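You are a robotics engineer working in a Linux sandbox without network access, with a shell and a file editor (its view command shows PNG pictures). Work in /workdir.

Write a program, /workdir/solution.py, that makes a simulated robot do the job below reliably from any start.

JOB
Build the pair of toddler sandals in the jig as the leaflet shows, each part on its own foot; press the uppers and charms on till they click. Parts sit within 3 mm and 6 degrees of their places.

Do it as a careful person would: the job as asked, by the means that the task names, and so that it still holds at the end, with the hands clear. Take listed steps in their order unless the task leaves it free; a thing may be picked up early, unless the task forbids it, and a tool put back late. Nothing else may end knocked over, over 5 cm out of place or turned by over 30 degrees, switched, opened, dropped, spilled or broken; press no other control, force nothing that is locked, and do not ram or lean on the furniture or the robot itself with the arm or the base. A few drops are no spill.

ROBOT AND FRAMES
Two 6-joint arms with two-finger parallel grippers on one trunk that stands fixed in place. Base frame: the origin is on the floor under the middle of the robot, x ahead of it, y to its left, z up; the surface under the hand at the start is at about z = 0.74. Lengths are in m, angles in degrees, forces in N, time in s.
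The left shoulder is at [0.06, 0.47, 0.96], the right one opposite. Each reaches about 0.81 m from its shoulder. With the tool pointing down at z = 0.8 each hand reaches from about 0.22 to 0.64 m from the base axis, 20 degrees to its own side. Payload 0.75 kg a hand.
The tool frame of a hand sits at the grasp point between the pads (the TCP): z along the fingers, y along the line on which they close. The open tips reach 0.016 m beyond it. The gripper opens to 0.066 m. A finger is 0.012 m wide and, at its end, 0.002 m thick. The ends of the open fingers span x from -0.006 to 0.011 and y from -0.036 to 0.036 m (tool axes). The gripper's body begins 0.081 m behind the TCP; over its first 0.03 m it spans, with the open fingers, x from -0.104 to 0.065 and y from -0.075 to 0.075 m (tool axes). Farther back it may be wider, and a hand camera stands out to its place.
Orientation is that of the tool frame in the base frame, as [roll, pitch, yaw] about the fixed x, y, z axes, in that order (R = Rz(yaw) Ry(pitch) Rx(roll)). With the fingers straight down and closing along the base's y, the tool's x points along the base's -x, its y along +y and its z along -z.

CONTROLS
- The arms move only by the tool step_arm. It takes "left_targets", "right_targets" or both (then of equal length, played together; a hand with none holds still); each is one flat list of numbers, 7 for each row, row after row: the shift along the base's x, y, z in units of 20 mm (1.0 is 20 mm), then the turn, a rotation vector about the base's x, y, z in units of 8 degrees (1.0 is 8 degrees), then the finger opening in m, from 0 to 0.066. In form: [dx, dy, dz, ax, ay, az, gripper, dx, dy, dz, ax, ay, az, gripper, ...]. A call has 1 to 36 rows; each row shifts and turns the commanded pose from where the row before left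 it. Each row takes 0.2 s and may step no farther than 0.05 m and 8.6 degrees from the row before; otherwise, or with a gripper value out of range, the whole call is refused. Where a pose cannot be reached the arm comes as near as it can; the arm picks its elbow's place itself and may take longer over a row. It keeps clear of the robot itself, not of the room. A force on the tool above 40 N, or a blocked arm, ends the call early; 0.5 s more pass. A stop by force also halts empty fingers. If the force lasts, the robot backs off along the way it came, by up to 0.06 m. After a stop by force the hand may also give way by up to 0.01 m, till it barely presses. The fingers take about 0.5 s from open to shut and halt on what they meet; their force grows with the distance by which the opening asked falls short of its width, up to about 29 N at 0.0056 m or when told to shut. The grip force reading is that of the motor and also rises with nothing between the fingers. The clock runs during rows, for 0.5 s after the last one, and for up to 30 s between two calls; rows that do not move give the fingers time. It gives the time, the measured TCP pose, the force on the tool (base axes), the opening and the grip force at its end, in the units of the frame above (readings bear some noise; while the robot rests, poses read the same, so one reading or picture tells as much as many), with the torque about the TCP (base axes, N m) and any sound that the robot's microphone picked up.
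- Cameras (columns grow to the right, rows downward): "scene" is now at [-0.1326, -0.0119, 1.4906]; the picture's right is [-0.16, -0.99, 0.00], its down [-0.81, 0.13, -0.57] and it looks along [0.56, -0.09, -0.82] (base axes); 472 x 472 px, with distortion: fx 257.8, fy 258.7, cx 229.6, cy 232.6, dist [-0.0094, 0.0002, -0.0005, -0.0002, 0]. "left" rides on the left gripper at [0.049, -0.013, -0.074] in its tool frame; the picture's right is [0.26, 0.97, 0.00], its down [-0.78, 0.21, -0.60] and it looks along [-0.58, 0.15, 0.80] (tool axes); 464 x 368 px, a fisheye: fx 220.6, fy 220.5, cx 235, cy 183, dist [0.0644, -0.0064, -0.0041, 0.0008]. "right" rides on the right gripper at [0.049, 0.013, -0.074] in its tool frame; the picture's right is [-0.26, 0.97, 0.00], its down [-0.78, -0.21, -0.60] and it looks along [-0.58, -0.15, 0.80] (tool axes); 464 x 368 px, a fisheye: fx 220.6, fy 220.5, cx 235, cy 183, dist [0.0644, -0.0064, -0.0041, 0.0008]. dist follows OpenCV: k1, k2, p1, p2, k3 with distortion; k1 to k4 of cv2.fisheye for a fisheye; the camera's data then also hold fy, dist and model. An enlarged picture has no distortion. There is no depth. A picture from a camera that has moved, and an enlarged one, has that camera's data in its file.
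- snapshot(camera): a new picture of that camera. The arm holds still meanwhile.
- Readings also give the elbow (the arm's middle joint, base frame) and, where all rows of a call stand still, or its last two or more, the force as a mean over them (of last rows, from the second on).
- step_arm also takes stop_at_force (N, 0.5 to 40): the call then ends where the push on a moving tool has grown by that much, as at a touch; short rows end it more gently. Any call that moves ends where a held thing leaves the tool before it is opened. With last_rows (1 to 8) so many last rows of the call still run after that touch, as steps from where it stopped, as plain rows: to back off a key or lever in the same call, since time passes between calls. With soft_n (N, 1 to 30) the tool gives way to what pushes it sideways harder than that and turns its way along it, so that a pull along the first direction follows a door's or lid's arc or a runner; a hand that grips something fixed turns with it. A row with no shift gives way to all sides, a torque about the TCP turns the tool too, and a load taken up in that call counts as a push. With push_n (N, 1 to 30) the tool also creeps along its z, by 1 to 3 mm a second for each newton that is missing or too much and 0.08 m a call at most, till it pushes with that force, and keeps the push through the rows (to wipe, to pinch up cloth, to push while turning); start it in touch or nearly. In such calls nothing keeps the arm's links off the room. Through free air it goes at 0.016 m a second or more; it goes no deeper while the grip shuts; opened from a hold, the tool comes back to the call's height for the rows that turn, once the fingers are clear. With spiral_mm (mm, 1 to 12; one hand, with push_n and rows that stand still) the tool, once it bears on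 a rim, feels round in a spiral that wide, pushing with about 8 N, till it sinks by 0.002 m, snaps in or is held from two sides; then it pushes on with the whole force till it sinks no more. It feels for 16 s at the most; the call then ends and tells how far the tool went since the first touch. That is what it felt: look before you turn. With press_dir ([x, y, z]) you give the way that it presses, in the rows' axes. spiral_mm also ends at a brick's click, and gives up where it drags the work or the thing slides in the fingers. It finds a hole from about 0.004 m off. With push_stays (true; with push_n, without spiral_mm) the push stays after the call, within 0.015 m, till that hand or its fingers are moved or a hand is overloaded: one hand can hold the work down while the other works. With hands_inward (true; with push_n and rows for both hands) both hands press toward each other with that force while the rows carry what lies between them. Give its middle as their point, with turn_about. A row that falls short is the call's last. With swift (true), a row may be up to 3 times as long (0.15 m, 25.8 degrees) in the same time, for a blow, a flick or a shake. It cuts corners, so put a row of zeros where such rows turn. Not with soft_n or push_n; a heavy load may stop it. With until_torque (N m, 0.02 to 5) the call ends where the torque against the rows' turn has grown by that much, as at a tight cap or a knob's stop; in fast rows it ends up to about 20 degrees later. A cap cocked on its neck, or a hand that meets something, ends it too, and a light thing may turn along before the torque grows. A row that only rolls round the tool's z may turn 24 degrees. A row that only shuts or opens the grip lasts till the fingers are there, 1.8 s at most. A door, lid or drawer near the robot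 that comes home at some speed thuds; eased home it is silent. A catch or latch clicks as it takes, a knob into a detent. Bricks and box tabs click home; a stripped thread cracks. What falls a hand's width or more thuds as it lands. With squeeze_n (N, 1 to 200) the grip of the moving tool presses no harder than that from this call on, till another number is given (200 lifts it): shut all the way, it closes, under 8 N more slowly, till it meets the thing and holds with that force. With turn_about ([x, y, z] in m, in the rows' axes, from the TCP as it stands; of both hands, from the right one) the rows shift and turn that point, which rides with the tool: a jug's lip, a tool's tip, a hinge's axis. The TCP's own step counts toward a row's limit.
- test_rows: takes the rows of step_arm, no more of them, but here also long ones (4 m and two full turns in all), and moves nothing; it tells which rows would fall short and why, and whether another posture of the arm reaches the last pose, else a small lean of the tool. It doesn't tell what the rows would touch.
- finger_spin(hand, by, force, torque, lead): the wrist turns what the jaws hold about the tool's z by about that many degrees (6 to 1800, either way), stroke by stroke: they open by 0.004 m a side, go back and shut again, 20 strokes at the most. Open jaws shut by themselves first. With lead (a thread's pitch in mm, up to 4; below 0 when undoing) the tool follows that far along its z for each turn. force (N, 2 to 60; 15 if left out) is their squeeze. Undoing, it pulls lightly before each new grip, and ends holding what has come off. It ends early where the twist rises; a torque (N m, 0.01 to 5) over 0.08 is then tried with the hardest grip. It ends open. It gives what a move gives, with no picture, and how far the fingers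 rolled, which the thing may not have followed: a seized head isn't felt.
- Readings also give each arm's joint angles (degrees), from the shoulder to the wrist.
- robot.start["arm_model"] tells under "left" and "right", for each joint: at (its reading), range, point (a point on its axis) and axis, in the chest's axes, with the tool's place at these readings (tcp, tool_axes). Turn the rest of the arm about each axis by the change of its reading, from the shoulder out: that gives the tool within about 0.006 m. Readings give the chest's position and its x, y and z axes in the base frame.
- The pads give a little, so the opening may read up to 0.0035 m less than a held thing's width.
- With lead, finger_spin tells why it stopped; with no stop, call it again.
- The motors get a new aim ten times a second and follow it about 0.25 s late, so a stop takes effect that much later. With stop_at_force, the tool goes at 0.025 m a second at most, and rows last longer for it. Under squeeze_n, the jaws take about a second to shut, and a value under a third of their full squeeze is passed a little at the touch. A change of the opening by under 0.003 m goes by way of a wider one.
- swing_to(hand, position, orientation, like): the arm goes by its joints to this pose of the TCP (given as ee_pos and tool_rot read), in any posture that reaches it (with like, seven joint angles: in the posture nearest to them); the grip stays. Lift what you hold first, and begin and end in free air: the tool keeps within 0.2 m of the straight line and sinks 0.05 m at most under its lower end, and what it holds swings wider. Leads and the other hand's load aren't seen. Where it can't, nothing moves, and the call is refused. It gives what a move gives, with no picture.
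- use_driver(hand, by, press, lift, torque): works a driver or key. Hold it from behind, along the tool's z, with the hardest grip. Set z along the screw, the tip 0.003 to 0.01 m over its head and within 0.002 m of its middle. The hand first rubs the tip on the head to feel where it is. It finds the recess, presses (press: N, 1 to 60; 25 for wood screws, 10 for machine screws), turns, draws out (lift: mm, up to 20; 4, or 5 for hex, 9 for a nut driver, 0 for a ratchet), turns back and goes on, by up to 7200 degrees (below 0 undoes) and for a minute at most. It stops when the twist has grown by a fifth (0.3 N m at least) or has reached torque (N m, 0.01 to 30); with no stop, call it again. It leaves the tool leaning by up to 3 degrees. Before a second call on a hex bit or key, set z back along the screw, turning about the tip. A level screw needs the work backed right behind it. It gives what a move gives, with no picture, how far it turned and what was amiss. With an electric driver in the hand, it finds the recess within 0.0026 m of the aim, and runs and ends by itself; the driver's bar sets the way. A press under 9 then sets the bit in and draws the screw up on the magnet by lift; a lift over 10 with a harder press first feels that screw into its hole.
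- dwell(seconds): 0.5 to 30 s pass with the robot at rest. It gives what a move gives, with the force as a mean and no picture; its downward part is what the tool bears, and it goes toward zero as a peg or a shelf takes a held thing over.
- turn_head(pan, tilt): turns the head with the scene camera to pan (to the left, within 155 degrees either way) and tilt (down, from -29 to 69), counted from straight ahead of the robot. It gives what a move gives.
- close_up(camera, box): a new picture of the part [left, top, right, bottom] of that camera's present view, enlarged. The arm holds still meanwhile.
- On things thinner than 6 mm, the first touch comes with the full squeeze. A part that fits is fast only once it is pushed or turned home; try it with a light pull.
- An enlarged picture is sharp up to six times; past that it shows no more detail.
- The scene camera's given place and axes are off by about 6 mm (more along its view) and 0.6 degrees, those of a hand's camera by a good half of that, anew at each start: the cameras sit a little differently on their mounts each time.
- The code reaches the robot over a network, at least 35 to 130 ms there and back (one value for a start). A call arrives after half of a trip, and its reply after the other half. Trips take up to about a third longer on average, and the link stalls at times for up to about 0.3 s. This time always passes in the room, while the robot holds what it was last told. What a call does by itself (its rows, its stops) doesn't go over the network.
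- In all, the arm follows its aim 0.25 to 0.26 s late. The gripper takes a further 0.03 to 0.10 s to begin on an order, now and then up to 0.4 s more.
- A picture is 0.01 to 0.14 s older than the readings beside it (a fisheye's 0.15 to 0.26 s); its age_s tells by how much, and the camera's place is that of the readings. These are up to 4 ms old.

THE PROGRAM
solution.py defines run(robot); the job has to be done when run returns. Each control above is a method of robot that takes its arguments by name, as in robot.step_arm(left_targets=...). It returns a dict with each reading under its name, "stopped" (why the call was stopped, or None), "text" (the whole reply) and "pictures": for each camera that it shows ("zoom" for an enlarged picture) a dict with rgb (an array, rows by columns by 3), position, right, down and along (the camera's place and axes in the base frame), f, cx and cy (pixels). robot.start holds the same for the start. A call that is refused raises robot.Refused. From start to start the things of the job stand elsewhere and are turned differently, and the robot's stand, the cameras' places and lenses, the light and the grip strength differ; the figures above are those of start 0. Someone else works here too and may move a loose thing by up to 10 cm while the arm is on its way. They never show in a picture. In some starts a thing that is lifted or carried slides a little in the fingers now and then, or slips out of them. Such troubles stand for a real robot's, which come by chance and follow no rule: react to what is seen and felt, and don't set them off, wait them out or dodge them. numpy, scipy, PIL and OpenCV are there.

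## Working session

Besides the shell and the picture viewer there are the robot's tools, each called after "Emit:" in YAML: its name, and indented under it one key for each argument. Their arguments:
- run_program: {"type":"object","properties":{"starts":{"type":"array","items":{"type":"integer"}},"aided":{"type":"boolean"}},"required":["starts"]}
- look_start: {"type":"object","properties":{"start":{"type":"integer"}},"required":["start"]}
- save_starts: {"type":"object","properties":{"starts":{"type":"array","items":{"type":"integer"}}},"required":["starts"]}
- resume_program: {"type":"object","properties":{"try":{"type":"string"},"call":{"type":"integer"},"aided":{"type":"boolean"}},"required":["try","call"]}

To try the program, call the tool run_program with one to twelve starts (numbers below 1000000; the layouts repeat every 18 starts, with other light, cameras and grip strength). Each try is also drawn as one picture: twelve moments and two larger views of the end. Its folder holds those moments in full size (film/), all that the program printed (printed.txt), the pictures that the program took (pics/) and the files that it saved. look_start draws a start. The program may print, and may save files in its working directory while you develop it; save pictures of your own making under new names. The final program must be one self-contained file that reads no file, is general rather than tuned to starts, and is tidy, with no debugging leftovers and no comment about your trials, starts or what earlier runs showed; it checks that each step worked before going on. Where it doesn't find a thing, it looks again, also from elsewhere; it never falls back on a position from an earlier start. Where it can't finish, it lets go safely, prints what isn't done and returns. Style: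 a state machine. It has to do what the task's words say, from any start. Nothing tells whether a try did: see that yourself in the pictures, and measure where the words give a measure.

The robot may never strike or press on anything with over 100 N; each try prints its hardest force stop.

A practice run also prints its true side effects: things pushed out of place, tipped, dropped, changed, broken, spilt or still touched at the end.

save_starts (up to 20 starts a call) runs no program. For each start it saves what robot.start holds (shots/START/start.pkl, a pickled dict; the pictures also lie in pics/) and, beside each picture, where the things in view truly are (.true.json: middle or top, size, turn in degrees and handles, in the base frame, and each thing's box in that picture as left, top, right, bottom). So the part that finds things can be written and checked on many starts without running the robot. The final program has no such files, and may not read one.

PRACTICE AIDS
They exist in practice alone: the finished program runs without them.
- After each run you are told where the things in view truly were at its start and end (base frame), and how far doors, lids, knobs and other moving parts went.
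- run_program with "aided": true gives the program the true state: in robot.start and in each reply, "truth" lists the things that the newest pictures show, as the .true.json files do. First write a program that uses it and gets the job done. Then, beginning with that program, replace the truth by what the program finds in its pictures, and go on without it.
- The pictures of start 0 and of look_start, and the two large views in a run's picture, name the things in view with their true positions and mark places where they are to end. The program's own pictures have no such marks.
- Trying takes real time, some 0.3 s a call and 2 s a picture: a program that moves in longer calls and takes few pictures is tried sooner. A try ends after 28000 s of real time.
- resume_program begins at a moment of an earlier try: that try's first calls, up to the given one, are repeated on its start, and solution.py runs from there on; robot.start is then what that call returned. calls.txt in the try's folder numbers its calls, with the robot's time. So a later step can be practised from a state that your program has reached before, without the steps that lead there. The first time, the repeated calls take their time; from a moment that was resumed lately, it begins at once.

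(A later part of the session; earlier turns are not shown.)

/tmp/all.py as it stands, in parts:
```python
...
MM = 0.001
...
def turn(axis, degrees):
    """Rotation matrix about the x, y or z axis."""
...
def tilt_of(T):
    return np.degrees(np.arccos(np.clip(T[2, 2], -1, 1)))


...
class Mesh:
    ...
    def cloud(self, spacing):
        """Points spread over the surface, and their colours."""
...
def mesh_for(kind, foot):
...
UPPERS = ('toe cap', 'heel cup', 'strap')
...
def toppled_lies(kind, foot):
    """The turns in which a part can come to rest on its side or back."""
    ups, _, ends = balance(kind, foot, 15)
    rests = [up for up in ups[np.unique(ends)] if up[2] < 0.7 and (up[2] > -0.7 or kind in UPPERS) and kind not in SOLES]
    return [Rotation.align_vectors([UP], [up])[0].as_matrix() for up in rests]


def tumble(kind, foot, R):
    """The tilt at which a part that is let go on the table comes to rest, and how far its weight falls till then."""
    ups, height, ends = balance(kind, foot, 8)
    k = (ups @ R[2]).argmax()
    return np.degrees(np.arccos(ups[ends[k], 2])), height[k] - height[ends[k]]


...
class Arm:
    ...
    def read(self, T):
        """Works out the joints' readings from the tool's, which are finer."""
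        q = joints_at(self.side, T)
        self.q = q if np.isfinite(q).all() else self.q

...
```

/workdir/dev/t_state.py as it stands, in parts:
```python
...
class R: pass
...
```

```bash
cd /workdir && sed -n 1,108p src/45_find.py; sed -n 147,270p src/45_find.py; cat src/params.json
```

```text
# ---------------------------------------------------------------- finding things

TABLE = 0.74
# the colour of each kind of thing, and the turn after which it looks the same again
KINDS = {'jig': ('grey', 360), 'toe cap': ('navy', 360), 'heel cup': ('navy', 360), 'strap': ('orange', 360),
         'footbed': ('teal', 360), 'outsole': ('brown', 360), 'midsole': ('white', 360),
         'ball cushion': ('yellow', 180), 'heel cushion': ('purple', 180),
         'clover': ('green', 90), 'star': ('yellow', 72), 'flower': ('pink', 60), 'heart': ('red', 360)}
SOLES, CUSHIONS = ('outsole', 'midsole', 'footbed'), ('ball cushion', 'heel cushion')
UPPERS = ('toe cap', 'heel cup', 'strap')
CLICKING = UPPERS + tuple(CHARMS)
SMALL = 0.02  # the radius below which a part needs an enlarged picture


def feet_of(kind):
    return 'LR' if kind in SOLES + UPPERS else 'L'


def stencil(picture, eye, mesh, T, shrink):
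    """The mesh's colours as a shrunk picture would show them (-1: uncovered), and the patch's top left pixel."""
    points, colours = mesh.cloud(mesh.radius / 45)
    points = apply(inverse(eye @ picture.mount) @ T, points)
    order = np.argsort(-np.einsum('ij,ij->i', points, points))
    pixels = np.round((picture.project(points[order]) + 0.5) / shrink - 0.5).astype(int)
    corner = pixels.min(0) - 4
    x, y = (pixels - corner).T
    patch = np.full((y.max() + 5, x.max() + 5), -1, np.int8)
    patch[y, x] = colours[order]
    return patch, corner


def outline_mask(picture, eye, bodies, grow):
    """The pixels that some bodies cover, grown by a few."""
    mask = np.zeros(picture.size[::-1], np.uint8)
    for body in bodies:
        points = apply(body.in_camera(picture, eye), body.mesh.vertices)
        pixels = np.round(picture.project(points)).astype(np.int32)
        for face in body.mesh.faces[picture.shows(pixels, -300)[body.mesh.faces].all(1) & (points[body.mesh.faces, 2] > 0.005).all(1)]:
            cv2.fillConvexPoly(mask, pixels[face], 1)
    return cv2.dilate(mask, np.ones((2 * grow + 1,) * 2, np.uint8)) > 0


def lying(mesh, xy, R, floor=TABLE):
    """The pose of a mesh that rests on a level floor, turned by R, with its middle above xy."""
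    middle = R @ mesh.middle
    return pose((xy[0] - middle[0], xy[1] - middle[1], floor - (mesh.vertices @ R[2]).min()), R)


def rough_matches(picture, eye, kind, mesh, poses, span):
    """Slides each pose of a mesh by up to `span` to where its colours match best; gives (score, pose), best first."""
    spot = apply(poses[0], mesh.middle)
    sharpness = picture.sharpness(eye, spot)
    shrink = max(1.0, sharpness * mesh.radius / 32)
    reach = int(sharpness * span / shrink) + 1
    pad = 200
    maps = {c: np.pad(cv2.resize(np.float32(picture.colour_map(c)), None, fx=1 / shrink, fy=1 / shrink, interpolation=cv2.INTER_AREA), pad)
            for c in np.unique(mesh.colours) if c}
    main = COLOUR[KINDS[kind][0]]
    found = []
    for T in poses:
        patch, corner = stencil(picture, eye, mesh, T, shrink)
        low, high = corner + pad - reach, corner + pad + reach + patch.shape[::-1]
        if (low < 0).any() or (high > maps[main].shape[::-1]).any():
            continue
        covered = cv2.morphologyEx((patch >= 0).astype(np.uint8), cv2.MORPH_CLOSE, np.ones((2, 2), np.uint8))
        rim = cv2.dilate(covered, np.ones((7, 7), np.uint8)) > covered
        score = sum(cv2.matchTemplate(image[low[1]:high[1], low[0]:high[0]],
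                                      np.float32((patch == c) - (c == main) * 1.5 * rim), cv2.TM_CCORR)
                    for c, image in maps.items()) / (patch > 0).sum()
        _, best, _, at = cv2.minMaxLoc(score)
        middle = apply(T, mesh.middle)
        moved = picture.ground(eye, picture.where(eye, middle) + (np.array(at) - reach) * shrink, middle[2])
        found.append((best, shifted(T, moved - middle)))
    return sorted(found, key=lambda match: -match[0])


@lru_cache(maxsize=None)
def balance(kind, foot, reach):
    """Directions that may be up in a part's axes, the height of its weight with each, and the one in which each ends,
    where the part rolls to the lowest within some degrees again and again."""
    mesh, k = mesh_for(kind, foot), np.arange(1500) + 0.5
    z = 1 - k / 750
    ups = ring(np.sqrt(1 - z * z)[:, None] * np.c_[np.cos(2.39996 * k), np.sin(2.39996 * k)], z)
    centre = mesh.cloud(1.5 * MM)[0].mean(0) if kind in UPPERS else mesh.middle
    height = ((centre - mesh.vertices) @ ups.T).max(0)
    ends = np.where(ups @ ups.T > np.cos(np.radians(reach)), height, np.inf).argmin(1)
    for _ in range(6):
        ends = ends[ends]
    return ups, height, ends


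@lru_cache(maxsize=None)
def toppled_lies(kind, foot):
    """The turns in which a part can come to rest on its side or back."""
    ups, _, ends = balance(kind, foot, 15)
    rests = [up for up in ups[np.unique(ends)] if up[2] < 0.7 and (up[2] > -0.7 or kind in UPPERS) and kind not in SOLES]
    return [Rotation.align_vectors([UP], [up])[0].as_matrix() for up in rests]


def tumble(kind, foot, R):
    """The tilt at which a part that is let go on the table comes to rest, and how far its weight falls till then."""
    ups, height, ends = balance(kind, foot, 8)
    k = (ups @ R[2]).argmax()
    return np.degrees(np.arccos(ups[ends[k], 2])), height[k] - height[ends[k]]


            starts.append(body.T)
    return max(tried, key=lambda b: b.score, default=None)


def colours_round(picture, eye, T, loop):
    """The colours that a picture shows along a loop (mm) on top of a flat part."""
    return picture.sample(picture.where(eye, apply(T, ring(loop, THICK) * MM))[None])


def face_down(picture, eye, T):
    """Tells whether a charm shows its socket, which makes a dark spot in its middle."""
    spot, face = (colours_round(picture, eye, T, oval((0, 0), radius)).mean() for radius in (1.5, 4.5))
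    print('      face_down', spot / face)  #LOG
    return spot < 0.85 * face


def tint(rgb, kind):
    """How far some colours lean to that of a cushion: yellow is greener than blue, and purple bluer than green."""
    return (rgb[..., 1] - rgb[..., 2]) * (1 if kind == 'ball cushion' else -1)


def overlap(picture, eye, kind, seat):
    """The shares of its hole and of the hole's rim that a cushion covers, and the side on which it covers the rim."""
    hole = S[kind.replace('cushion', 'hole')][2:]
    inner, rim = oval((0, 0), *(hole - 5), n=48), oval((0, 0), *(hole + 0.4), n=48)
    rgb = np.array([colours_round(picture, eye, seat, loop)[0] for loop in (inner, rim)])
    covers = tint(rgb, kind) > {'ball cushion': 0.48, 'heel cushion': 0.15}[kind] * np.maximum(rgb.max(-1), 0.25)
    side = seat[:3, :2] @ (covers[1] @ rim)
    return covers[0].mean(), covers[1].mean(), side / max(np.linalg.norm(side), 1e-9)


def flat_doubt(T, xy, yaw, z=0.02, tilt=0.02):
    """Covariance of a pose that can slide and turn on a level surface."""
    R = block_diag(T[:3, :3].T, T[:3, :3].T)
    return R @ np.diag(spread(xy, z, tilt, yaw) ** 2) @ R.T


def blobs(mask, least):
    """The innermost pixel of each patch of a mask that has at least so many pixels, largest first."""
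    _, labels, stats, _ = cv2.connectedComponentsWithStats(mask.astype(np.uint8))
    depth = cv2.GaussianBlur(mask.astype(np.float32), (0, 0), 6)
    order = [k for k in np.argsort(-stats[:, 4]) if k and stats[k, 4] >= least]
    return [np.unravel_index((depth * (labels == k)).argmax(), mask.shape)[::-1] for k in order]


def largest(mask):
    contours, _ = cv2.findContours(mask.astype(np.uint8), cv2.RETR_EXTERNAL, cv2.CHAIN_APPROX_NONE)
    return max(contours, key=cv2.contourArea)[:, 0] if contours else None


def find_furniture(picture, eye):
    """The corners of the table's top, and the two lower corners of the leaflet (None where it isn't seen)."""
    cell = 0.004
    grid = np.stack([*np.meshgrid(np.arange(0.05, 1.15, cell), np.arange(-1.0, 1.0, cell), indexing='ij')], -1)
    pixels = picture.where(eye, np.dstack([grid, np.full(grid.shape[:2], TABLE)]))
    hsv = cv2.cvtColor(picture.sample(pixels), cv2.COLOR_RGB2HSV)
    wood = (likeness(hsv, COLOUR['wood']) > 0.4) & picture.shows(pixels)
    top = largest(cv2.morphologyEx(wood.astype(np.uint8), cv2.MORPH_OPEN, np.ones((3, 3), np.uint8)))
    if top is None:
        return None, None
    corners = cv2.boxPoints(cv2.minAreaRect(top))
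    inside = cv2.fillConvexPoly(np.zeros(wood.shape, np.uint8), np.round(corners).astype(np.int32), 1) > 0
    paper = largest(cv2.morphologyEx(((hsv[..., 1] < 0.2) & (hsv[..., 2] > 0.45) & inside).astype(np.uint8), cv2.MORPH_CLOSE, np.ones((2, 2), np.uint8)))
    table = grid[0, 0] + corners[:, ::-1].astype(float) * cell
    if paper is None:
        return table, None
    sheet = cv2.fillPoly(np.zeros(wood.shape, np.uint8), [paper], 1)
    sheet = cv2.morphologyEx(cv2.morphologyEx(sheet, cv2.MORPH_CLOSE, np.ones((1, 25), np.uint8)), cv2.MORPH_OPEN, np.ones((3, 45), np.uint8))
    points = grid[sheet > 0]
    if not len(points):
        return table, None
    return table, np.array([points[(points @ (-2, side)).argmax()] for side in (1, -1)])


def refind_held(pictures, eye, body, others):
    """Finds a part that has slid between the fingers."""
    reach = min(body.mesh.radius / 3, 0.012)
    moves = [pose((x * reach, 0, z * reach)) for x in (-1, -0.5, 0, 0.5, 1) for z in (0, 0.5)]
    moves += [pose((0, 0, 0.012), turn('y', angle)) @ pose((0, 0, -0.012)) for angle in (-30, -15, 15, 30) if body.mesh.radius > SMALL]
    tries = [Body(body.mesh, move @ body.prior, 4 * body.doubt, carried=True) for move in moves]
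    for trial in tries:
        fit(pictures[:1], eye, None, [trial, *(b for b in others if b.carried)], (10, 6, 4, 2.5), spacing=6)
    best = max(tries, key=lambda trial: trial.support)
    if best.support > body.support + 0.1:
        body.T = body.prior = best.T


def trace_cushion(picture, eye, kind, T, fingers, sunk=False):
    """Fits a level cushion's pose to its silhouette, finely enough to tell how the nearly round thing is turned.

    One that is `sunk` in its hole shows no side. Gives the pose, and the share of the outline that was found in place."""
    loop = oval((0, 0), *S[kind], n=120)
    out, across = normals(loop), np.arange(-2.2, 2.2, 0.04)
    slopes = np.c_[out, np.ones(len(loop)), loop[:, 0] * out[:, 1] - loop[:, 1] * out[:, 0]]
    camera, each = eye @ picture.mount, np.arange(len(loop))
    for reach in (2.1, 0.9, 0.9):
        facing = ((apply(inverse(T), camera[:3, 3])[:2] / MM - loop) * out).sum(1) > 0
        z = np.where(facing & (not sunk), ROUNDING, THICK - ROUNDING)
        line = ring(loop, z)[:, None] + across[:, None] * ring(out, 0)[:, None]
        rgb = gaussian_filter1d(picture.sample(picture.where(eye, apply(T, line * MM))), 2, axis=1)
        fall = -np.gradient(tint(rgb, kind), axis=1) * (np.abs(across) < reach)
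        peak = fall.argmax(1)
        top = np.maximum(fall - fall.max(1, keepdims=True) / 2, 0) * (np.abs(across - across[peak, None]) < 0.4)
        inner, outer = (rgb[each, np.clip(peak + k, 0, len(across) - 1)].mean(1) for k in (-8, 8))
        misses = top @ across / (top.sum(1) + 1e-9) + 0.15 * (outer - inner) / (outer + inner + 0.02)  # the brighter side swells
        rays = apply(inverse(camera) @ T, ring(loop + 0.7 * out, z) * MM)
        hidden = cast(rays / np.linalg.norm(rays, axis=1, keepdims=True), [fingers], [fingers.in_camera(picture, eye)])[2] >= 0
        weight = np.clip(fall.max(1) / (np.median(fall.max(1)) + 1e-9), 0, 1) ** 3 * ~hidden * ~(facing & sunk)
        step = np.zeros(4)
        for scale in (1, 0.4, 0.15, 0.05, 0.05):
            trust = weight / (1 + ((misses - slopes @ step) / scale) ** 2)
            step = np.linalg.solve(slopes.T * trust @ slopes + 0.001 * np.eye(4), slopes.T @ (trust * misses))
        T = T @ flat(*step[:2] * MM, 0, np.degrees(step[3]))
    print('      trace', step[2], weight @ (np.abs(misses - slopes @ step) < 0.1) / len(loop))  #LOG
    return T, weight @ (np.abs(misses - slopes @ step) < 0.1) / len(loop)


def trace_sunk(picture, eye, kind, seat, fingers):
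    """Traces a cushion in its hole, however it is turned there."""
    fits = [trace_cushion(picture, eye, kind, seat @ flat(0, 0, 0, yaw), fingers, sunk=True) for yaw in (0, -55, 55)]
    return max(fits, key=lambda found: found[1] + 0.05 * (found is fits[0]))
{"outline": [-2.879, -79.934, 7.807, -78.964, 15.178, -75.285, 21.128, -69.018, 24.603, -60.855, 24.225, -52.542, 22.764, -44.672, 22.065, -36.732, 21.587, -28.781, 21.501, -20.847, 21.85, -13.139, 23.583, -5.484, 26.002, 2.019, 28.571, 9.639, 30.721, 17.57, 31.461, 25.795, 31.391, 33.886, 31.257, 41.81, 30.969, 49.821, 30.709, 57.933, 29.021, 66.141, 24.846, 73.37, 18.036, 77.99, 10.18, 79.669, 2.177, 79.638, -5.495, 78.232, -12.707, 75.105, -18.994, 70.617, -23.942, 64.933, -27.217, 58.14, -28.707, 50.55, -29.596, 42.673, -30.72, 34.801, -31.205, 26.94, -31.086, 19.058, -30.418, 11.117, -29.366, 3.255, -28.261, -4.644, -27.168, -12.587, -26.51, -20.628, -25.946, -28.646, -25.501, -36.668, -25.072, -44.673, -24.817, -52.657, -24.217, -60.417, -21.584, -67.785, -16.377, -73.875, -11.764, -76.901], "pegs": [-23.457, 46.651, 25.143, 46.766, -24.031, 5.759, 21.644, 5.761, -19.095, -50.136, 18.182, -50.381], "peg": [2.222, 28.048, 30.818, 2.628], "ball hole": [0.048, 28.743, 14.555, 15.567], "heel hole": [0.14, -52.123, 11.591, 13.58], "ball cushion": [13.7, 14.7], "heel cushion": [10.8, 12.8], "star": [11.32, 10.966, 10.062, 8.806, 7.556, 6.568, 6.207], "flower": [11.0, 10.895, 10.587, 10.098, 9.46, 8.717, 7.92], "clover": [10.99, 10.893, 10.65, 10.242, 9.628, 8.827, 7.117], "heart": [0.655, 0.65, 0.0], "socket": [5.376, 8.303], "stud": [7.5, 2.0, 3.5, 5.0], "toe cap": [38.493, -30.586, 30.967, 28.498, 50.024, -28.952, 30.379, 28.17, 60.357, -26.655, 29.834, 25.72, 68.638, -19.931, 27.033, 21.161, 74.603, -13.339, 22.867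, 13.649, 79.725, 0.51, 11.119, 1.207], "toe cap shell": [2.88, 2.71, 1.292, 0.49], "toe cap stud": [1.1, 50.6, 30.0], "strap": [-7.809000000000001, -27.665, 22.856, 39.913, 7.601999999999999, -29.599, 27.453, 38.665, 18.948, -30.897, 30.785, 36.742], "strap shell": [2.909, 2.337, 1.366, 1.426], "strap stud": [-1.15, 6.1, 41.0], "heel cup": [-27.184, -40.923, 26.212, -26.058, -44.939, 28.837, -26.007, -52.986, 32.89, -25.349, -61.181, 36.602, -22.372, -68.839, 38.194, -16.688, -74.953, 39.456, -9.218, -79.193, 40.393, -0.799, -80.146, 40.623, 7.588, -78.947, 40.346, 14.819, -74.822, 39.642, 20.399, -68.586, 38.27, 23.501, -60.673, 36.619, 23.15, -52.646, 32.921, 21.522, -44.821, 29.002, 20.202, -34.932, 22.566, 20.554, -28.286, 16.814], "heel cup shell": [3.034, 1.059, -2.184], "jig": [109.798, 109.496, 9.782, 56.506, 5.205, 0.379], "jig line": [0.815], "jig pins": [-44.1, 88.7, -91.1, 49.2, -20.7, 49.2, -86.9, -34.8, -29.1, -34.8, -50.9, -78.8, 56.5, 88.7, 20.7, 49.2, 91.1, 49.2, 29.1, -34.8, 86.9, -34.8, 61.5, -78.8], "jig pin": [3.5, 0.0, 3.5, 5.0, 1.2, 9.0], "jig letters": [-28.262, -93.785, 23.992, 24.925, -0.177, -29.516, -93.992, 24.173, 24.32, -0.131], "sole letter L": [-1.399, -21.736, 18.059, 18.764, -0.123], "sole letter R": [-2.49, -21.971, 17.198, 17.625, 0.007], "toe cap letters L": [-16.069, 50.823, 12.349, 9.925, 0.98, 17.967, 50.958, 12.352, 10.07, 0.426], "toe cap letters R": [-16.607, 50.781, 10.697, 8.486, 0.926, 17.644, 50.693, 10.643, 8.329, -0.011], "strap letters L": [-17.521, 5.603999999999999, 12.356, 9.122, -0.802, 15.957, 5.603, 12.351, 11.346, 2.521], "strap letters R": [-17.727, 5.4799999999999995, 10.873, 8.091, -0.157, 15.302, 5.651, 10.624, 9.231, 1.42], "heel cup letter L": [-2.871, 19.133, 19.633, 17.587, 0.079], "heel cup letter R": [-1.773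, 18.802, 17.56, 20.32, 0.116], "finger": [16.516, -1.875, 7.832, -0.004, 2.166, -22.446, -16.341, 15.438, 4.078, 19.705, -36.338, -21.478, 18.319, 5.515, 25.053, -41.444, -23.346, 23.207, 6.034, 25.375, -45.703, -24.885, 26.517, 6.479, 25.836, -50.321, -26.697, 26.894, 6.984, 26.31, -54.283, -26.414, 25.095, 7.404, 26.753, -57.017, -24.014, 22.183, 7.97, 27.057, -58.503, -19.394, 18.408, 7.85, 26.938, -80.4, -19.279, 18.523, 7.85, 26.938], "glyph L": [-7.289, -10.16, 7.187, -10.175, 7.178, -6.668, -3.169, -6.639, -3.005, 10.037, -7.147, 10.016], "glyph R": [-9.259, -10.038, -4.875, -10.02, -4.94, -2.414, -0.236, -2.496, 4.363, -10.063, 9.253, -10.029, 3.906, -1.719, 6.88, 0.151, 8.128, 3.986, 7.021, 7.62, 4.412, 9.535, 0.814, 10.068, -9.292, 10.029], "glyph R eye": [-4.959, 0.922, 0.609, 0.97, 2.937, 1.633, 3.832, 3.806, 2.992, 5.956, 0.392, 6.624, -4.966, 6.671]}
```

```bash
cd /workdir && cat dev/vl.py; python3 dev/vl.py 031_start19 92 93 94 95; cat src/70_arm.py
```

```text
# view looks: vl.py run idx...
exec(open('/workdir/dev/lib.py').read())
def load_look(run,k):
    D=pickle.load(open(f'/workdir/runs/{run}/looks/{k:03d}.pkl','rb')); pics=[]
    for d in D['pics']:
        p=Picture.__new__(Picture); p.__dict__.update(d,_maps={}); p.rgb=(p.raw*(p.gain/255)).astype(np.float32); pics.append(p)
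    D['pictures']=pics
    D['bodies']=[Body(mesh_for(*shape),T1,doubt) for kind,foot,shape,state,T0,T1,doubt in D['parts']]
    D['carried']=[Body(fingers_mesh(D['width']),np.eye(4),carried=True,mute=True)]
    if D['held']: D['carried'].append(Body(mesh_for(*D['held'][0]),D['held'][2],D['held'][3],carried=True))
    return D
if __name__=='__main__':
    ims=[];lab=[]
    for k in map(int,sys.argv[2:]):
        D=load_look(sys.argv[1],k)
        for p in D['pictures']: ims.append(overlay(p,D['eye'],D['bodies']+D['carried'],2)); lab.append(k)
    n=len(ims); sheet(ims,'/tmp/a.png',1 if n==1 else 2 if n<=4 else 3,928 if n<=2 else 760 if n<=4 else 560,lab)


# ---------------------------------------------------------------- one arm

WIDEST = 0.066
HOVER = 0.06  # the height from which a hand comes straight down to a thing
SAG = np.array([0, 1.6, 0.64, 0.5, 0.45, 0])  # degrees by which gravity pulls each joint off its command
FRICTION = np.array([0.33, 0.42, 0.37, 0.1, 0.07, 0.15])  # degrees by which each joint trails its command
SHOULDER_FRICTION = 0.38  # what the shoulder's load adds to that
STIFFNESS = np.array([200, 270, 230, 60, 120, 25])  # N m to the radian
# what the readings don't tell: the joints' zeros, the arm's stand, the tool's seat and an error that varies with posture
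DRIFT = spread(0.9, 0.9, 0.25, 0.25)
UNKNOWNS = np.r_[np.full(6, 1.2), spread(6, 3, 0.15, 0.15), spread(1, 1, 0.3, 0.3), DRIFT]


def read_pose(reply, hand):
    return pose(reply[hand + '_ee_pos'], Rotation.from_euler('xyz', reply[hand + '_tool_rot'], degrees=True).as_matrix())


class Mishap(Exception):
    """A move ended early: the hand met something or lost its load."""


class OutOfReach(Mishap):
    """A move asks for a pose that the arm can't take."""


class Ear:
    """Keeps count of the snaps that hold. A pop is a snap that comes undone."""

    def __init__(self):
        self.holding, self.clicked = 0, False

    def listen(self, reply):
        for sound in re.findall('snap|click|pop', str(reply.get('heard'))):
            self.holding += -1 if sound == 'pop' else 1
            self.clicked |= sound != 'pop'
        return reply


class Arm:
    """Moves a hand to true poses. Each picture of its camera teaches it how far its readings are off."""

    def __init__(self, robot, hand, ear):
        self.robot, self.hand, self.side, self.ear = robot, hand, SIDES[hand], ear
        self.take(robot.start)
        self.opening = WIDEST
        self.command = read_pose(robot.start, hand)
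        self.gain = None
        self.stated_mount = inverse(self.command) @ Picture(robot.start['pictures'][hand]).stated
        self.mount = pose((0.0485, -0.0129 * self.side, -0.074), turn('z', 90 - 14.85 * self.side) @ turn('x', -36.65))
        self.errors, self.covariance, self.looked_at = np.zeros(24), np.diag(UNKNOWNS ** 2), self.q
        self.lag = np.zeros(6)
        self.held, self.hold, self.hold_doubt, self.parked = None, None, None, False

    def take(self, reply):
        self.reply = self.ear.listen(reply)
        self.q = np.delete(reply[self.hand + '_joint angles'], 2)
        self.read(read_pose(reply, self.hand))
        self.width = reply[self.hand + '_width']
        self.force = np.array(reply[self.hand + '_wrist_force'])

    def read(self, T):
        """Works out the joints' readings from the tool's, which are finer."""
        q = joints_at(self.side, T)
        self.q = q if np.isfinite(q).all() else self.q

    # -- where the tool truly is

    def _memory(self, q):
        return np.exp(-np.sum(((q - self.looked_at) / 35) ** 2))

    def true_at(self, q, errors=None):
        e = self.errors if errors is None else errors
        return twist(e[6:12]) @ tool_at(self.side, q + e[:6]) @ twist(e[12:18] + self._memory(q) * e[18:])

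    def tool(self):
        return self.true_at(self.q)

    def joints_for(self, T):
        """The readings at which the tool is truly at T."""
        e = self.errors
        q = self.looked_at
        for _ in range(3):
            q = joints_at(self.side, inverse(twist(e[6:12])) @ T @ inverse(twist(e[12:18] + self._memory(q) * e[18:]))) - e[:6]
        return q

    def reaches(self, T):
        """Tells whether the tool can get to a pose and rise from it."""
        return all(leeway(self.joints_for(above(T, height))) > 2.5 for height in (0, HOVER))

    def expect(self):
        """Carries the estimate over to the present posture; gives the tool's pose, its slopes and its covariance."""
        keep = np.r_[np.ones(18), np.full(6, self._memory(self.q))]
        self.errors, self.looked_at = self.errors * keep, self.q
        self.covariance = self.covariance * np.outer(keep, keep)
        self.covariance[18:, 18:] += np.diag(DRIFT ** 2) * (1.1 - keep[-1] ** 2)
        T = self.tool()
        slopes = np.array([untwist(inverse(T) @ self.true_at(self.q, self.errors + 1e-5 * d)) / 1e-5 for d in np.eye(24)]).T
        return T, slopes, slopes @ self.covariance @ slopes.T

    def learn(self, expected, seen, covariance):
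        T, slopes, before = expected
        gain = self.covariance @ slopes.T @ np.linalg.inv(before)
        self.errors = self.errors + gain @ untwist(inverse(T) @ seen)
        self.covariance = self.covariance - gain @ (before - covariance) @ gain.T
        self.errors[18:] += untwist(inverse(self.tool()) @ seen)

    # -- its camera

    def snapshot(self):
        time.sleep(0.5)  # a picture is older than the readings
        data = self.ear.listen(self.robot.snapshot(camera=self.hand))['pictures'][self.hand]
        if self.gain is None:
            self.gain = wood_gain(data['rgb'])
        picture = Picture(data, self.gain)
        picture.mount = self.mount
        self.read(picture.stated @ inverse(self.stated_mount))
        MOVES.append(dict(hand=self.hand, late=self.q))  #LOG
        return picture

    def zoom(self, view, eye, point, half):
        """An enlarged picture of what lies within `half` of a point, taken where `view` was."""
        side = min(half * view.sharpness(eye, point), view.size[1] / 2 - 1)
        centre = np.clip(view.where(eye, point), side, view.size - side)
        reply = self.ear.listen(self.robot.close_up(camera=self.hand, box=np.r_[centre - side, centre + side].tolist()))
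        picture = Picture(reply['pictures']['zoom'], view.gain)
        picture.mount = self.mount @ inverse(view.stated) @ picture.stated
        return picture

    def fingers(self):
        return Body(fingers_mesh(self.width), np.eye(4), carried=True, mute=True)

    def calibrate(self):
        """Finds how the camera sits on the hand, from the fingers at two openings."""
        camera, doubt = self.mount, np.diag(spread(3, 3, 0.3, 0.3) ** 2)
        for opening in (WIDEST, 0.012):
            self.grip(opening)
            picture = self.snapshot()
            picture.mount = np.eye(4)
            fingers = Body(fingers_mesh(self.width), np.eye(4))
            camera, doubt = fit([picture], camera, doubt, [fingers], (16, 10, 6, 4, 2.5), spacing=3)
            print('calibrate', self.hand, self.width, fingers.support, untwist(inverse(self.mount) @ camera) * [1e3, 1e3, 1e3, 57.3, 57.3, 57.3])  #LOG
        self.mount = camera

    # -- moving

    def swing(self, T):
        """Goes to a pose by the robot's own means, which also sets the command to a known value."""
        angles = Rotation.from_matrix(T[:3, :3]).as_euler('xyz', degrees=True)
        self.take(self.robot.swing_to(hand=self.hand, position=T[:3, 3].tolist(), orientation=angles.tolist(),
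                                      like=np.insert(joints_at(self.side, T), 2, 0).tolist()))
        self.command = T

    def send(self, commands, swift=False, **options):
        """Steps the command through some poses."""
        if not np.isfinite(commands).all():
            raise OutOfReach('a pose is out of reach')
        rows, scale = [], 3 if swift else 1
        for T in commands:
            distance, angle = gap(self.command, T)
            n = int(max(distance / 0.048, angle / 8.3) / scale) + 1
            spin = np.degrees(Rotation.from_matrix(T[:3, :3] @ self.command[:3, :3].T).as_rotvec())
            rows += [np.r_[(T[:3, 3] - self.command[:3, 3]) / 0.02 / n, spin / 8 / n, self.opening]] * n
            self.command = T
        if swift:
            options['swift'] = True
        for first in range(0, len(rows), 36):
            self.take(self.robot.step_arm(**{self.hand + '_targets': np.ravel(rows[first:first + 36]).tolist()}, **options))
            short = any('out of reach' in key for key in self.reply)
            if self.reply['stopped'] or short:  # the robot has then changed its command
                self.command = tool_at(self.side, self.command_for(self.q, 0))
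                raise Mishap(self.reply['stopped']) if self.reply['stopped'] else OutOfReach('the arm fell short')

    def command_for(self, q, way):
        """The command that brings the joints to q when they get there in the given directions."""
        pull = levers(q)
        friction = FRICTION + SHOULDER_FRICTION * np.abs(pull) * (np.arange(6) == 1)
        return q - SAG * pull + way * friction + self.lag

    def follow(self, path, swift=False):
        """Goes through some sets of joint readings, and ends on a command that lets no joint creep on."""
        steps = np.diff([self.q, *path], axis=0)
        if not (leeway(path[-1]) > 0.7 and np.abs(steps).max() < 90):
            raise OutOfReach('a joint would pass its end')
        ways = np.clip(steps / 0.03, -1, 1)
        start = self.q  #LOG
        commands = [tool_at(self.side, self.command_for(q, way)) for q, way in zip(path, ways)]
        self.send(commands + commands[-1:] * 3 + [tool_at(self.side, self.command_for(path[-1], 0))], swift)
        MOVES.append(dict(hand=self.hand, start=start, path=np.array(path), ways=ways, end=self.q, force=self.force, lag=self.lag, t=self.reply['time']))  #LOG

    def line(self, T, step=0.012):
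        """Takes the tool straight to a pose, slowing down at the end."""
        start = self.tool()
        distance, angle = gap(start, T)
        n = int(max(distance / step, angle / 6)) + 2
        shares = np.linspace(0, 1, n + 1)[1:]
        self.follow([self.joints_for(blend(start, T, s)) for s in (shares + np.sin(shares * np.pi / 2)) / 2])

    def miss(self, T, height_counts=0.5):
        """How far the tool is off a pose; a degree counts as a millimetre."""
        tool = self.tool()
        return np.linalg.norm(np.r_[(T - tool)[:3, 3] * (1, 1, height_counts), gap(T, tool)[1] * MM])

    def settle(self, T, tolerance, height_counts=0.5):
        """Goes to a pose in free air, and corrects what the joints' friction leaves of the way."""
        self.line(T)
        misses = [self.miss(T) / MM]  #LOG
        for slack in (1, 1.3, 1.6, 2):
            if self.miss(T, height_counts) < slack * tolerance:
                break
            self.lag = np.clip(self.lag + 0.4 * (self.joints_for(T) - self.q), -0.25, 0.25)
            self.line(T)
            misses.append(self.miss(T) / MM)  #LOG
        print('      settle', np.array(misses))  #LOG

    def over(self, T):
        """How far the tool is above a pose."""
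        return (self.tool() - T)[2, 3]

    def lower(self, T, stride):
        """Goes down to a pose a stride at a time, and ends early where the tool doesn't follow."""
        start = self.over(T)
        for height in np.linspace(start, 0, int(max(start, 0) / stride) + 2)[1:]:
            self.line(above(T, height), step=0.004)
            if self.over(T) > height + 0.003:
                break

    def rise(self, height):
        self.line(above(self.tool(), height), step=0.015)

    def bearing(self, q, force, way=None):
        """The command at which the tool bears straight down with about this force on what it touches at the readings q."""
        torque = np.degrees(jacobian(self.side, q)[2]) * -force
        way = np.clip(torque, -1, 1) if way is None else way
        return tool_at(self.side, self.command_for(q, way) + np.degrees(torque / STIFFNESS))

    def press(self, force):
        T = self.bearing(self.q, force)
        self.send([blend(self.command, T, 0.5), T, T])

    def rub(self, poses, force, until=None):
        """Draws the tool through some poses, bearing on what it touches, at most till a test holds."""
        path = [self.q] + [self.joints_for(T) for T in poses]
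        commands = [self.bearing(q, force, np.clip((q - before) / 0.03, -1, 1)) for before, q in zip(path, path[1:])]
        stretch = 6 if until else len(commands)
        for first in range(0, len(commands), stretch):
            self.send(commands[first:first + stretch])
            if until and until():
                break

    def wiggle(self, centre, radius, force, until=None):
        """Feels round a pose, at the tool's present height, in a spiral out and in again."""
        t = np.linspace(0, 1, 36)
        spiral = radius * np.sin(np.pi * t) * np.array([np.cos(7 * np.pi * t), np.sin(7 * np.pi * t), 0 * t])
        self.rub([shifted(centre, shift + UP * self.over(centre)) for shift in spiral.T], force, until)

    def grip(self, opening, squeeze=200):
        self.opening = float(np.clip(opening, 0, WIDEST))
        self.send([self.command], squeeze_n=squeeze)
```

View /tmp/a.png

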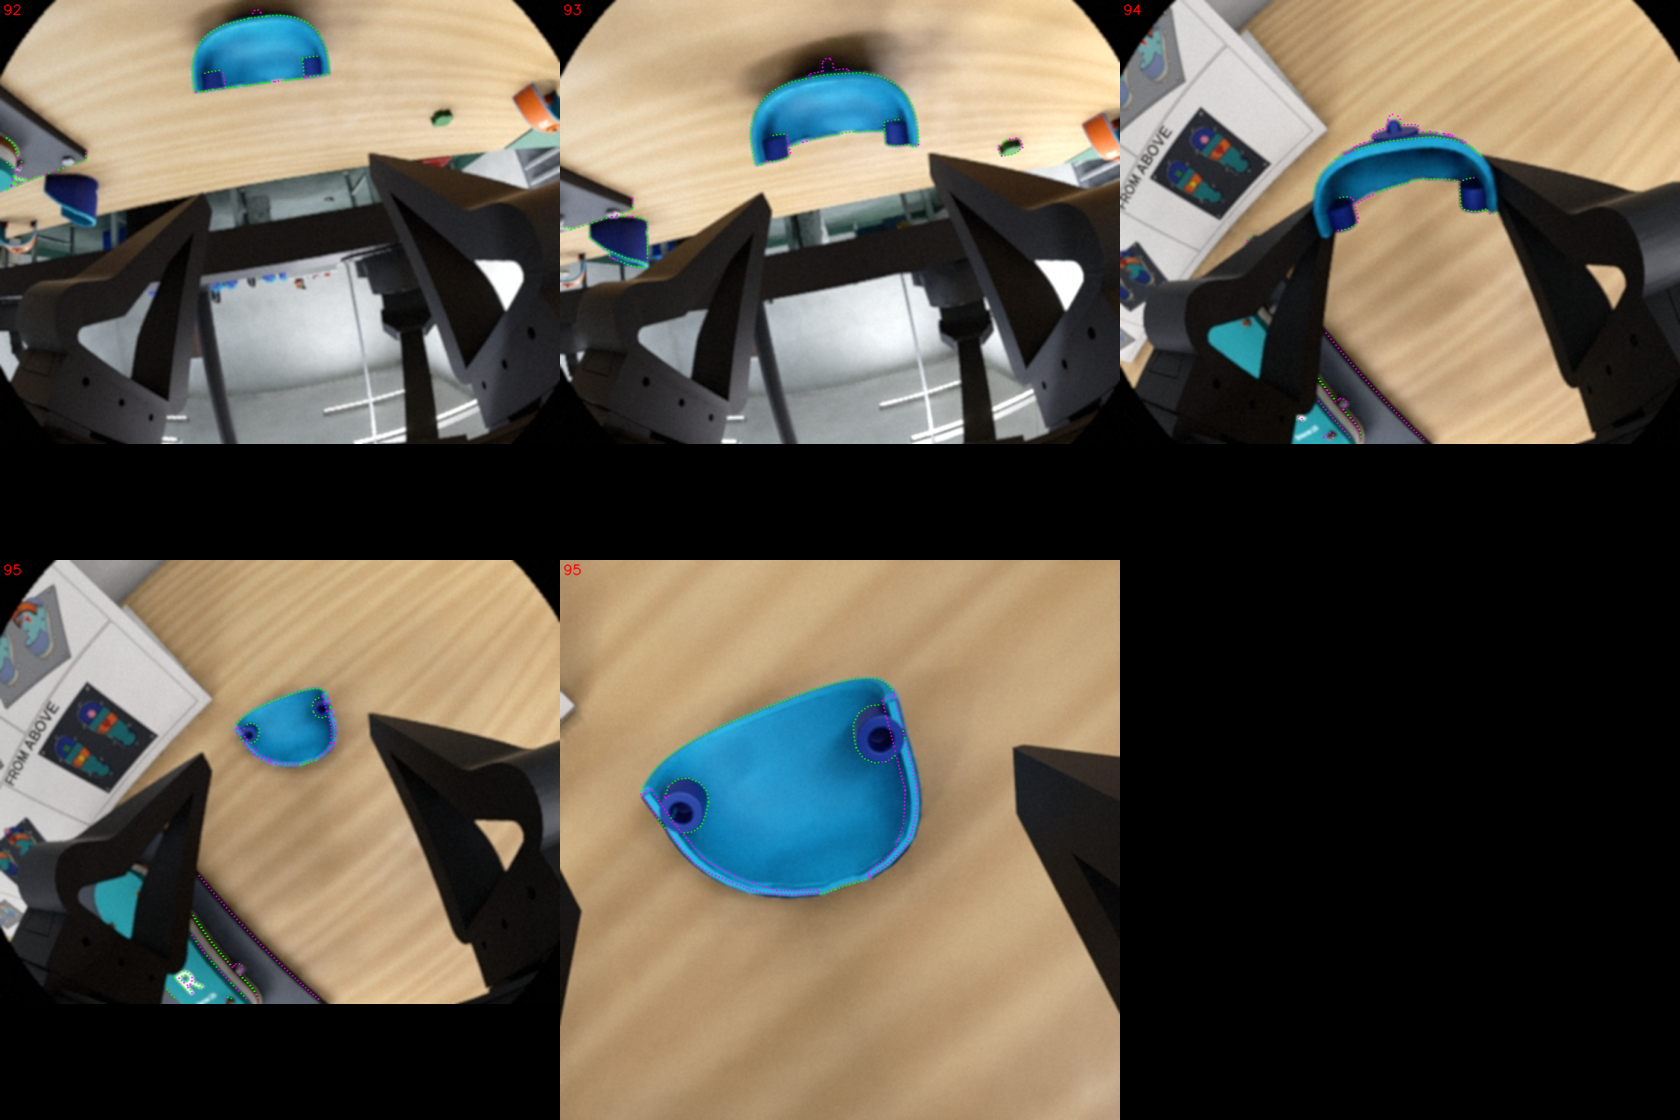

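```bash
cd /workdir && cat dev/exp_drop.py dev/exp_b.py; cat > /tmp/t2.py <<'EOF'
exec(open('/workdir/dev/t_state.py').read())
for kind in UPPERS:
    m=mesh_for(kind,'L'); c=m.cloud(1.5*MM)[0].mean(0)
    print(kind,'com',c/MM,'bounds',m.vertices.min(0)/MM,m.vertices.max(0)/MM)
    print(' lies',[(round(tilt_of(R)),np.round(R[2],2).tolist()) for R in toppled_lies(kind,'L')])
    for ax in 'xy':
        print(' ',ax,[(a,round(tumble(kind,'L',turn(ax,a))[0]),round(((c-m.vertices)@turn(ax,a)[2]).max()/MM,1)) for a in range(-180,180,10)])
EOF
python3 /tmp/t2.py
```

```text
_seat=Bench.seat
def nominal(b,part):
    keep={p:p.T for p in b.parts}
    for p in b.parts:
        if p.state!='placed' and p is not part and p.foot==part.foot and (STEPS+tuple(CHARMS)).index(p.kind)<(STEPS+tuple(CHARMS)).index(part.kind): p.T=_seat(b,p)
    T=_seat(b,part)
    for p in b.parts: p.T=keep[p]
    return T
def drive(s,state,stop,limit):
    t0=s.spy.time
    while state and not stop(state):
        if s.spy.time>t0+limit and not any(a.held for a in s.arms): s.log('TEST TIMEOUT'); return None
        try: state=state()
        except (Mishap,s.robot.Refused) as m: print('stopped:',m); state=s.recover
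    return state
def first(s,part):
    s.bench.parts=sorted(s.bench.parts,key=lambda p:(p is not part,(STEPS+tuple(CHARMS)).index(p.kind)))
def put(s,kind,foot):
    part=s.bench.part(kind,foot); first(s,part)
    drive(s,s.choose,lambda st:st==s.choose and part.state=='placed',400); return part
def twists(s,part,combos):
    global TWIST_FORCE
    sign=1
    for opening,force in combos:
        TWISTING[part.kind],TWIST_FORCE=opening,force; s.part=part
        seat=s.bench.seat_near(part,part.T); t=s.true_of(part,seat); y0=wrap(t['yaw']-yaw_of(seat),180) if t else 0
        a=-14*(np.sign(y0) or 1)
        part.T,s.nudge=seat,seat@flat(0,0,0,a)@inverse(seat)
        drive(s,s.tamp,lambda st:st==s.inspect,100); s.look(s.arm,part,close=True); part.T=seat
        t=s.true_of(part,seat); y1=wrap(t['yaw']-yaw_of(seat),180) if t else np.nan
        s.log('TWIST',part.kind,opening,force,'asked',a,'from %.1f to %.1f share %.2f'%(y0,y1,(y1-y0)/a))
def topple(s,kind,foot,swing,height,where=None,axis='y'):
    part=s.bench.part(kind,foot); first(s,part); s.log('TEST',part.name,swing,height,where)
    if drive(s,s.choose,lambda st:st==s.carry,200) is None: return
    arm,b=s.arm,s.bench; ter=Terrain(b)
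    spots=resting_places(b,ter,b.part('heel cup','L'))[:,:3,3] if where is None else [b.jig.T[:3,3]*(1,1,0)+(where[0],where[1],TABLE+0.025)]
    options=[]
    for xy in np.unique(np.round(spots,2),axis=0):
        room=min(np.linalg.norm((p.middle()-xy)[:2])-p.mesh.radius for p in b.known())
        for yaw in range(0,360,30):
          for sg in (1,-1):
            R=turn('z',yaw)@inverse(arm.hold)[:3,:3]@turn(axis,sg*swing)@arm.hold[:3,:3]
            tool=lying(part.mesh,xy,R,xy[2]+height)@inverse(arm.hold); c=strain(arm.side,tool)
            if np.isfinite(c) and abs(xy[1])<0.45 and xy[0]>0.3: options.append((c-20*min(room,0.08),tool))
    for _,tool in sorted(options,key=lambda o:o[0]):
        if ter.body_room(arm.side,tool)>0.015 and arm.reaches(tool): break
    else: s.log('no drop pose'); tool=arm.tool()
    s.travel(arm,above(tool,0.03)); arm.line(tool); arm.grip(WIDEST); arm.held=None
    part.state,part.fallen,part.T,part.last_seen='loose',True,None,tool[:3,3]; arm.rise(HOVER); s.look(arm)
    t=s.true_of(part,tool); s.log('DROPPED',part.name,t and (t['centre'],t['tilt']))
    st=drive(s,s.search,lambda st:st==s.carry and len(s.leg.route[0])==5 or st==s.finish or part.state=='placed',350)
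    s.log('RESULT',part.name,st and st.__name__,part.T is not None and s.vs_truth(part,part.T))
    if st==s.carry:
        s.look(s.arm); s.log('   held as',s.vs_truth(part,s.arm.tool()@s.arm.hold))
        s.leg=Leg(s.leg.arm,s.leg.grasp,s.leg.wide,s.leg.wide,part.T,False); s.leg.route=['back']
        drive(s,s.carry,lambda st:st==s.choose,100)
    elif part.T is None: part.state,part.T='placed',nominal(b,part)
def _c(s):
    if hasattr(s,'begun'): s.dump(); return Job.choose(s)
    s.begun=True; SCRIPT(s); return s.finish
DevJob.choose=_c
def slide(s,kind,foot,angle):
    part=s.bench.part(kind,foot); first(s,part); s.log('TEST slide',part.name,angle)
    if drive(s,s.choose,lambda st:st==s.carry,200) is None: return
    arm=s.arm; arm.line(above(s.taken_at,0.002))
    lean=np.degrees(np.arcsin(s.leg.grasp.T[2,0]))
    T=above(s.taken_at,0.002)@pose((0,0,.012))@pose(R=turn('y',-angle))@pose((0,0,-.012))
    if arm.reaches(T): arm.line(T)
    else: s.log('cannot slide')
    arm.rise(HOVER)
    drive(s,s.carry,lambda st:st==s.choose and part.state=='placed',300); s.log('RESULT',part.name,part.state,s.vs_truth(part,part.T))
def SCRIPT(s):
    b=s.bench; k=int(abs(b.jig.T[0,3])*1e4)%2
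    slide(s,'outsole','RL'[k],45)
    Bench.seat=nominal
    tests=[('toe cap','R',70,0.03),('flower','R',65,0.06),('strap','L',60,0.04),('star','L',70,0.08),('heel cup','L',70,0.03)]
    for t in (tests if k else tests[::-1]):
        if s.spy.time<1300: topple(s,*t)
toe cap com [ 0.24  6.29 15.18] bounds [-31.69 -12.11   0.  ] [29.87 29.12 35.  ]
 lies [(91, [0.01, 1.0, -0.02]), (140, [0.07, -0.64, -0.76])]
  x [(-180, 141, np.float64(19.8)), (-170, 140, np.float64(18.6)), (-160, 140, np.float64(16.8)), (-150, 141, np.float64(14.5)), (-140, 140, np.float64(12.1)), (-130, 140, np.float64(13.1)), (-120, 140, np.float64(14.6)), (-110, 140, np.float64(16.7)), (-100, 140, np.float64(20.1)), (-90, 140, np.float64(22.8)), (-80, 140, np.float64(25.1)), (-70, 140, np.float64(26.7)), (-60, 140, np.float64(27.4)), (-50, 2, np.float64(27.3)), (-40, 2, np.float64(26.3)), (-30, 2, np.float64(24.6)), (-20, 2, np.float64(22.1)), (-10, 2, np.float64(18.9)), (0, 2, np.float64(15.2)), (10, 2, np.float64(18.1)), (20, 2, np.float64(20.6)), (30, 2, np.float64(22.3)), (40, 2, np.float64(23.5)), (50, 53, np.float64(23.9)), (60, 61, np.float64(23.5)), (70, 91, np.float64(22.5)), (80, 91, np.float64(20.8)), (90, 91, np.float64(18.4)), (100, 91, np.float64(20.4)), (110, 91, np.float64(21.8)), (120, 91, np.float64(22.6)), (130, 152, np.float64(22.7)), (140, 151, np.float64(22.0)), (150, 151, np.float64(20.8)), (160, 140, np.float64(21.1)), (170, 140, np.float64(20.8))]
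  y [(-180, 141, np.float64(19.8)), (-170, 140, np.float64(19.7)), (-160, 140, np.float64(19.0)), (-150, 140, np.float64(19.3)), (-140, 140, np.float64(21.8)), (-130, 140, np.float64(24.1)), (-120, 140, np.float64(26.3)), (-110, 140, np.float64(28.3)), (-100, 140, np.float64(30.0)), (-90, 140, np.float64(31.9)), (-80, 140, np.float64(34.1)), (-70, 140, np.float64(35.2)), (-60, 2, np.float64(35.2)), (-50, 2, np.float64(34.2)), (-40, 2, np.float64(32.1)), (-30, 2, np.float64(29.1)), (-20, 2, np.float64(25.2)), (-10, 2, np.float64(20.5)), (0, 2, np.float64(15.2)), (10, 2, np.float64(20.1)), (20, 2, np.float64(24.4)), (30, 2, np.float64(28.0)), (40, 2, np.float64(30.7)), (50, 2, np.float64(32.5)), (60, 2, np.float64(33.3)), (70, 141, np.float64(33.0)), (80, 141, np.float64(31.8)), (90, 141, np.float64(29.6)), (100, 141, np.float64(27.7)), (110, 141, np.float64(26.1)), (120, 141, np.float64(24.3)), (130, 141, np.float64(22.3)), (140, 141, np.float64(20.4)), (150, 141, np.float64(18.1)), (160, 141, np.float64(18.9)), (170, 141, np.float64(19.6))]
heel cup com [  0.34 -11.23  16.95] bounds [-26.73 -29.89   0.  ] [24.11 22.72 40.62]
 lies [(89, [0.25, -0.97, 0.02]), (93, [-0.13, 0.99, -0.04]), (158, [-0.0, -0.38, -0.93])]
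  x [(-180, 158, np.float64(23.7)), (-170, 158, np.float64(21.0)), (-160, 158, np.float64(19.0)), (-150, 149, np.float64(19.5)), (-140, 149, np.float64(21.9)), (-130, 149, np.float64(25.9)), (-120, 149, np.float64(29.3)), (-110, 149, np.float64(31.9)), (-100, 149, np.float64(33.4)), (-90, 89, np.float64(34.0)), (-80, 89, np.float64(36.2)), (-70, 89, np.float64(37.5)), (-60, 89, np.float64(37.7)), (-50, 2, np.float64(36.8)), (-40, 2, np.float64(34.7)), (-30, 2, np.float64(31.6)), (-20, 2, np.float64(27.5)), (-10, 2, np.float64(22.6)), (0, 2, np.float64(17.0)), (10, 2, np.float64(19.9)), (20, 2, np.float64(22.3)), (30, 2, np.float64(24.0)), (40, 2, np.float64(25.0)), (50, 94, np.float64(25.2)), (60, 94, np.float64(24.6)), (70, 94, np.float64(23.3)), (80, 94, np.float64(21.3)), (90, 93, np.float64(18.7)), (100, 93, np.float64(20.3)), (110, 93, np.float64(23.5)), (120, 93, np.float64(26.1)), (130, 94, np.float64(27.8)), (140, 94, np.float64(28.7)), (150, 158, np.float64(28.7)), (160, 158, np.float64(27.9)), (170, 158, np.float64(26.2))]
  y [(-180, 158, np.float64(23.7)), (-170, 158, np.float64(24.8)), (-160, 158, np.float64(27.0)), (-150, 158, np.float64(29.0)), (-140, 158, np.float64(30.1)), (-130, 94, np.float64(30.5)), (-120, 94, np.float64(30.0)), (-110, 94, np.float64(28.6)), (-100, 94, np.float64(27.1)), (-90, 94, np.float64(27.1)), (-80, 94, np.float64(29.6)), (-70, 94, np.float64(31.2)), (-60, 94, np.float64(31.9)), (-50, 94, np.float64(31.6)), (-40, 2, np.float64(30.4)), (-30, 2, np.float64(28.2)), (-20, 2, np.float64(25.2)), (-10, 2, np.float64(21.4)), (0, 2, np.float64(17.0)), (10, 2, np.float64(20.8)), (20, 2, np.float64(24.1)), (30, 2, np.float64(26.6)), (40, 2, np.float64(28.3)), (50, 2, np.float64(29.1)), (60, 92, np.float64(29.1)), (70, 92, np.float64(28.1)),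 (80, 92, np.float64(26.4)), (90, 92, np.float64(23.8)), (100, 92, np.float64(24.7)), (110, 92, np.float64(27.1)), (120, 92, np.float64(28.6)), (130, 92, np.float64(29.2)), (140, 158, np.float64(29.1)), (150, 158, np.float64(28.2)), (160, 158, np.float64(26.5)), (170, 158, np.float64(24.7))]
strap com [ 0.11 -0.03 22.97] bounds [-29.75 -13.91   0.  ] [31.94 12.85 46.  ]
 lies [(90, [0.03, -1.0, 0.01]), (91, [0.01, 1.0, -0.02]), (146, [-0.56, 0.06, -0.83]), (148, [0.52, -0.08, -0.85]), (155, [-0.02, 0.43, -0.9])]
  x [(-180, 90, np.float64(23.0)), (-170, 90, np.float64(22.9)), (-160, 90, np.float64(22.0)), (-150, 90, np.float64(20.4)), (-140, 90, np.float64(18.8)), (-130, 90, np.float64(18.7)), (-120, 90, np.float64(18.0)), (-110, 90, np.float64(16.8)), (-100, 90, np.float64(15.1)), (-90, 90, np.float64(12.9)), (-80, 90, np.float64(16.7)), (-70, 90, np.float64(20.0)), (-60, 90, np.float64(22.6)), (-50, 90, np.float64(24.6)), (-40, 46, np.float64(25.9)), (-30, 27, np.float64(26.3)), (-20, 6, np.float64(26.0)), (-10, 6, np.float64(24.9)), (0, 2, np.float64(23.0)), (10, 2, np.float64(25.0)), (20, 2, np.float64(26.3)), (30, 37, np.float64(26.8)), (40, 37, np.float64(26.5)), (50, 53, np.float64(25.4)), (60, 91, np.float64(23.5)), (70, 91, np.float64(20.9)), (80, 91, np.float64(17.7)), (90, 91, np.float64(13.9)), (100, 91, np.float64(16.6)), (110, 91, np.float64(18.8)), (120, 91, np.float64(20.5)), (130, 91, np.float64(21.5)), (140, 91, np.float64(21.9)), (150, 155, np.float64(21.6)), (160, 155, np.float64(22.0)), (170, 155, np.float64(22.8))]
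  y [(-180, 90, np.float64(23.0)), (-170, 148, np.float64(22.9)), (-160, 148, np.float64(22.0)), (-150, 148, np.float64(20.5)), (-140, 148, np.float64(21.1)), (-130, 148, np.float64(22.1)), (-120, 148, np.float64(23.5)), (-110, 148, np.float64(25.3)), (-100, 148, np.float64(27.2)), (-90, 148, np.float64(29.9)), (-80, 148, np.float64(33.4)), (-70, 148, np.float64(35.9)), (-60, 148, np.float64(37.3)), (-50, 148, np.float64(37.6)), (-40, 2, np.float64(36.8)), (-30, 2, np.float64(34.8)), (-20, 2, np.float64(31.8)), (-10, 2, np.float64(27.8)), (0, 2, np.float64(23.0)), (10, 2, np.float64(28.1)), (20, 2, np.float64(32.5)), (30, 2, np.float64(35.8)), (40, 2, np.float64(38.0)), (50, 2, np.float64(39.1)), (60, 146, np.float64(39.0)), (70, 146, np.float64(37.8)), (80, 146, np.float64(35.3)), (90, 146, np.float64(31.8)), (100, 146, np.float64(29.2)), (110, 146, np.float64(27.1)), (120, 146, np.float64(25.2)), (130, 146, np.float64(23.2)), (140, 146, np.float64(21.0)), (150, 146, np.float64(20.4)), (160, 146, np.float64(21.9)), (170, 146, np.float64(22.8))]
```

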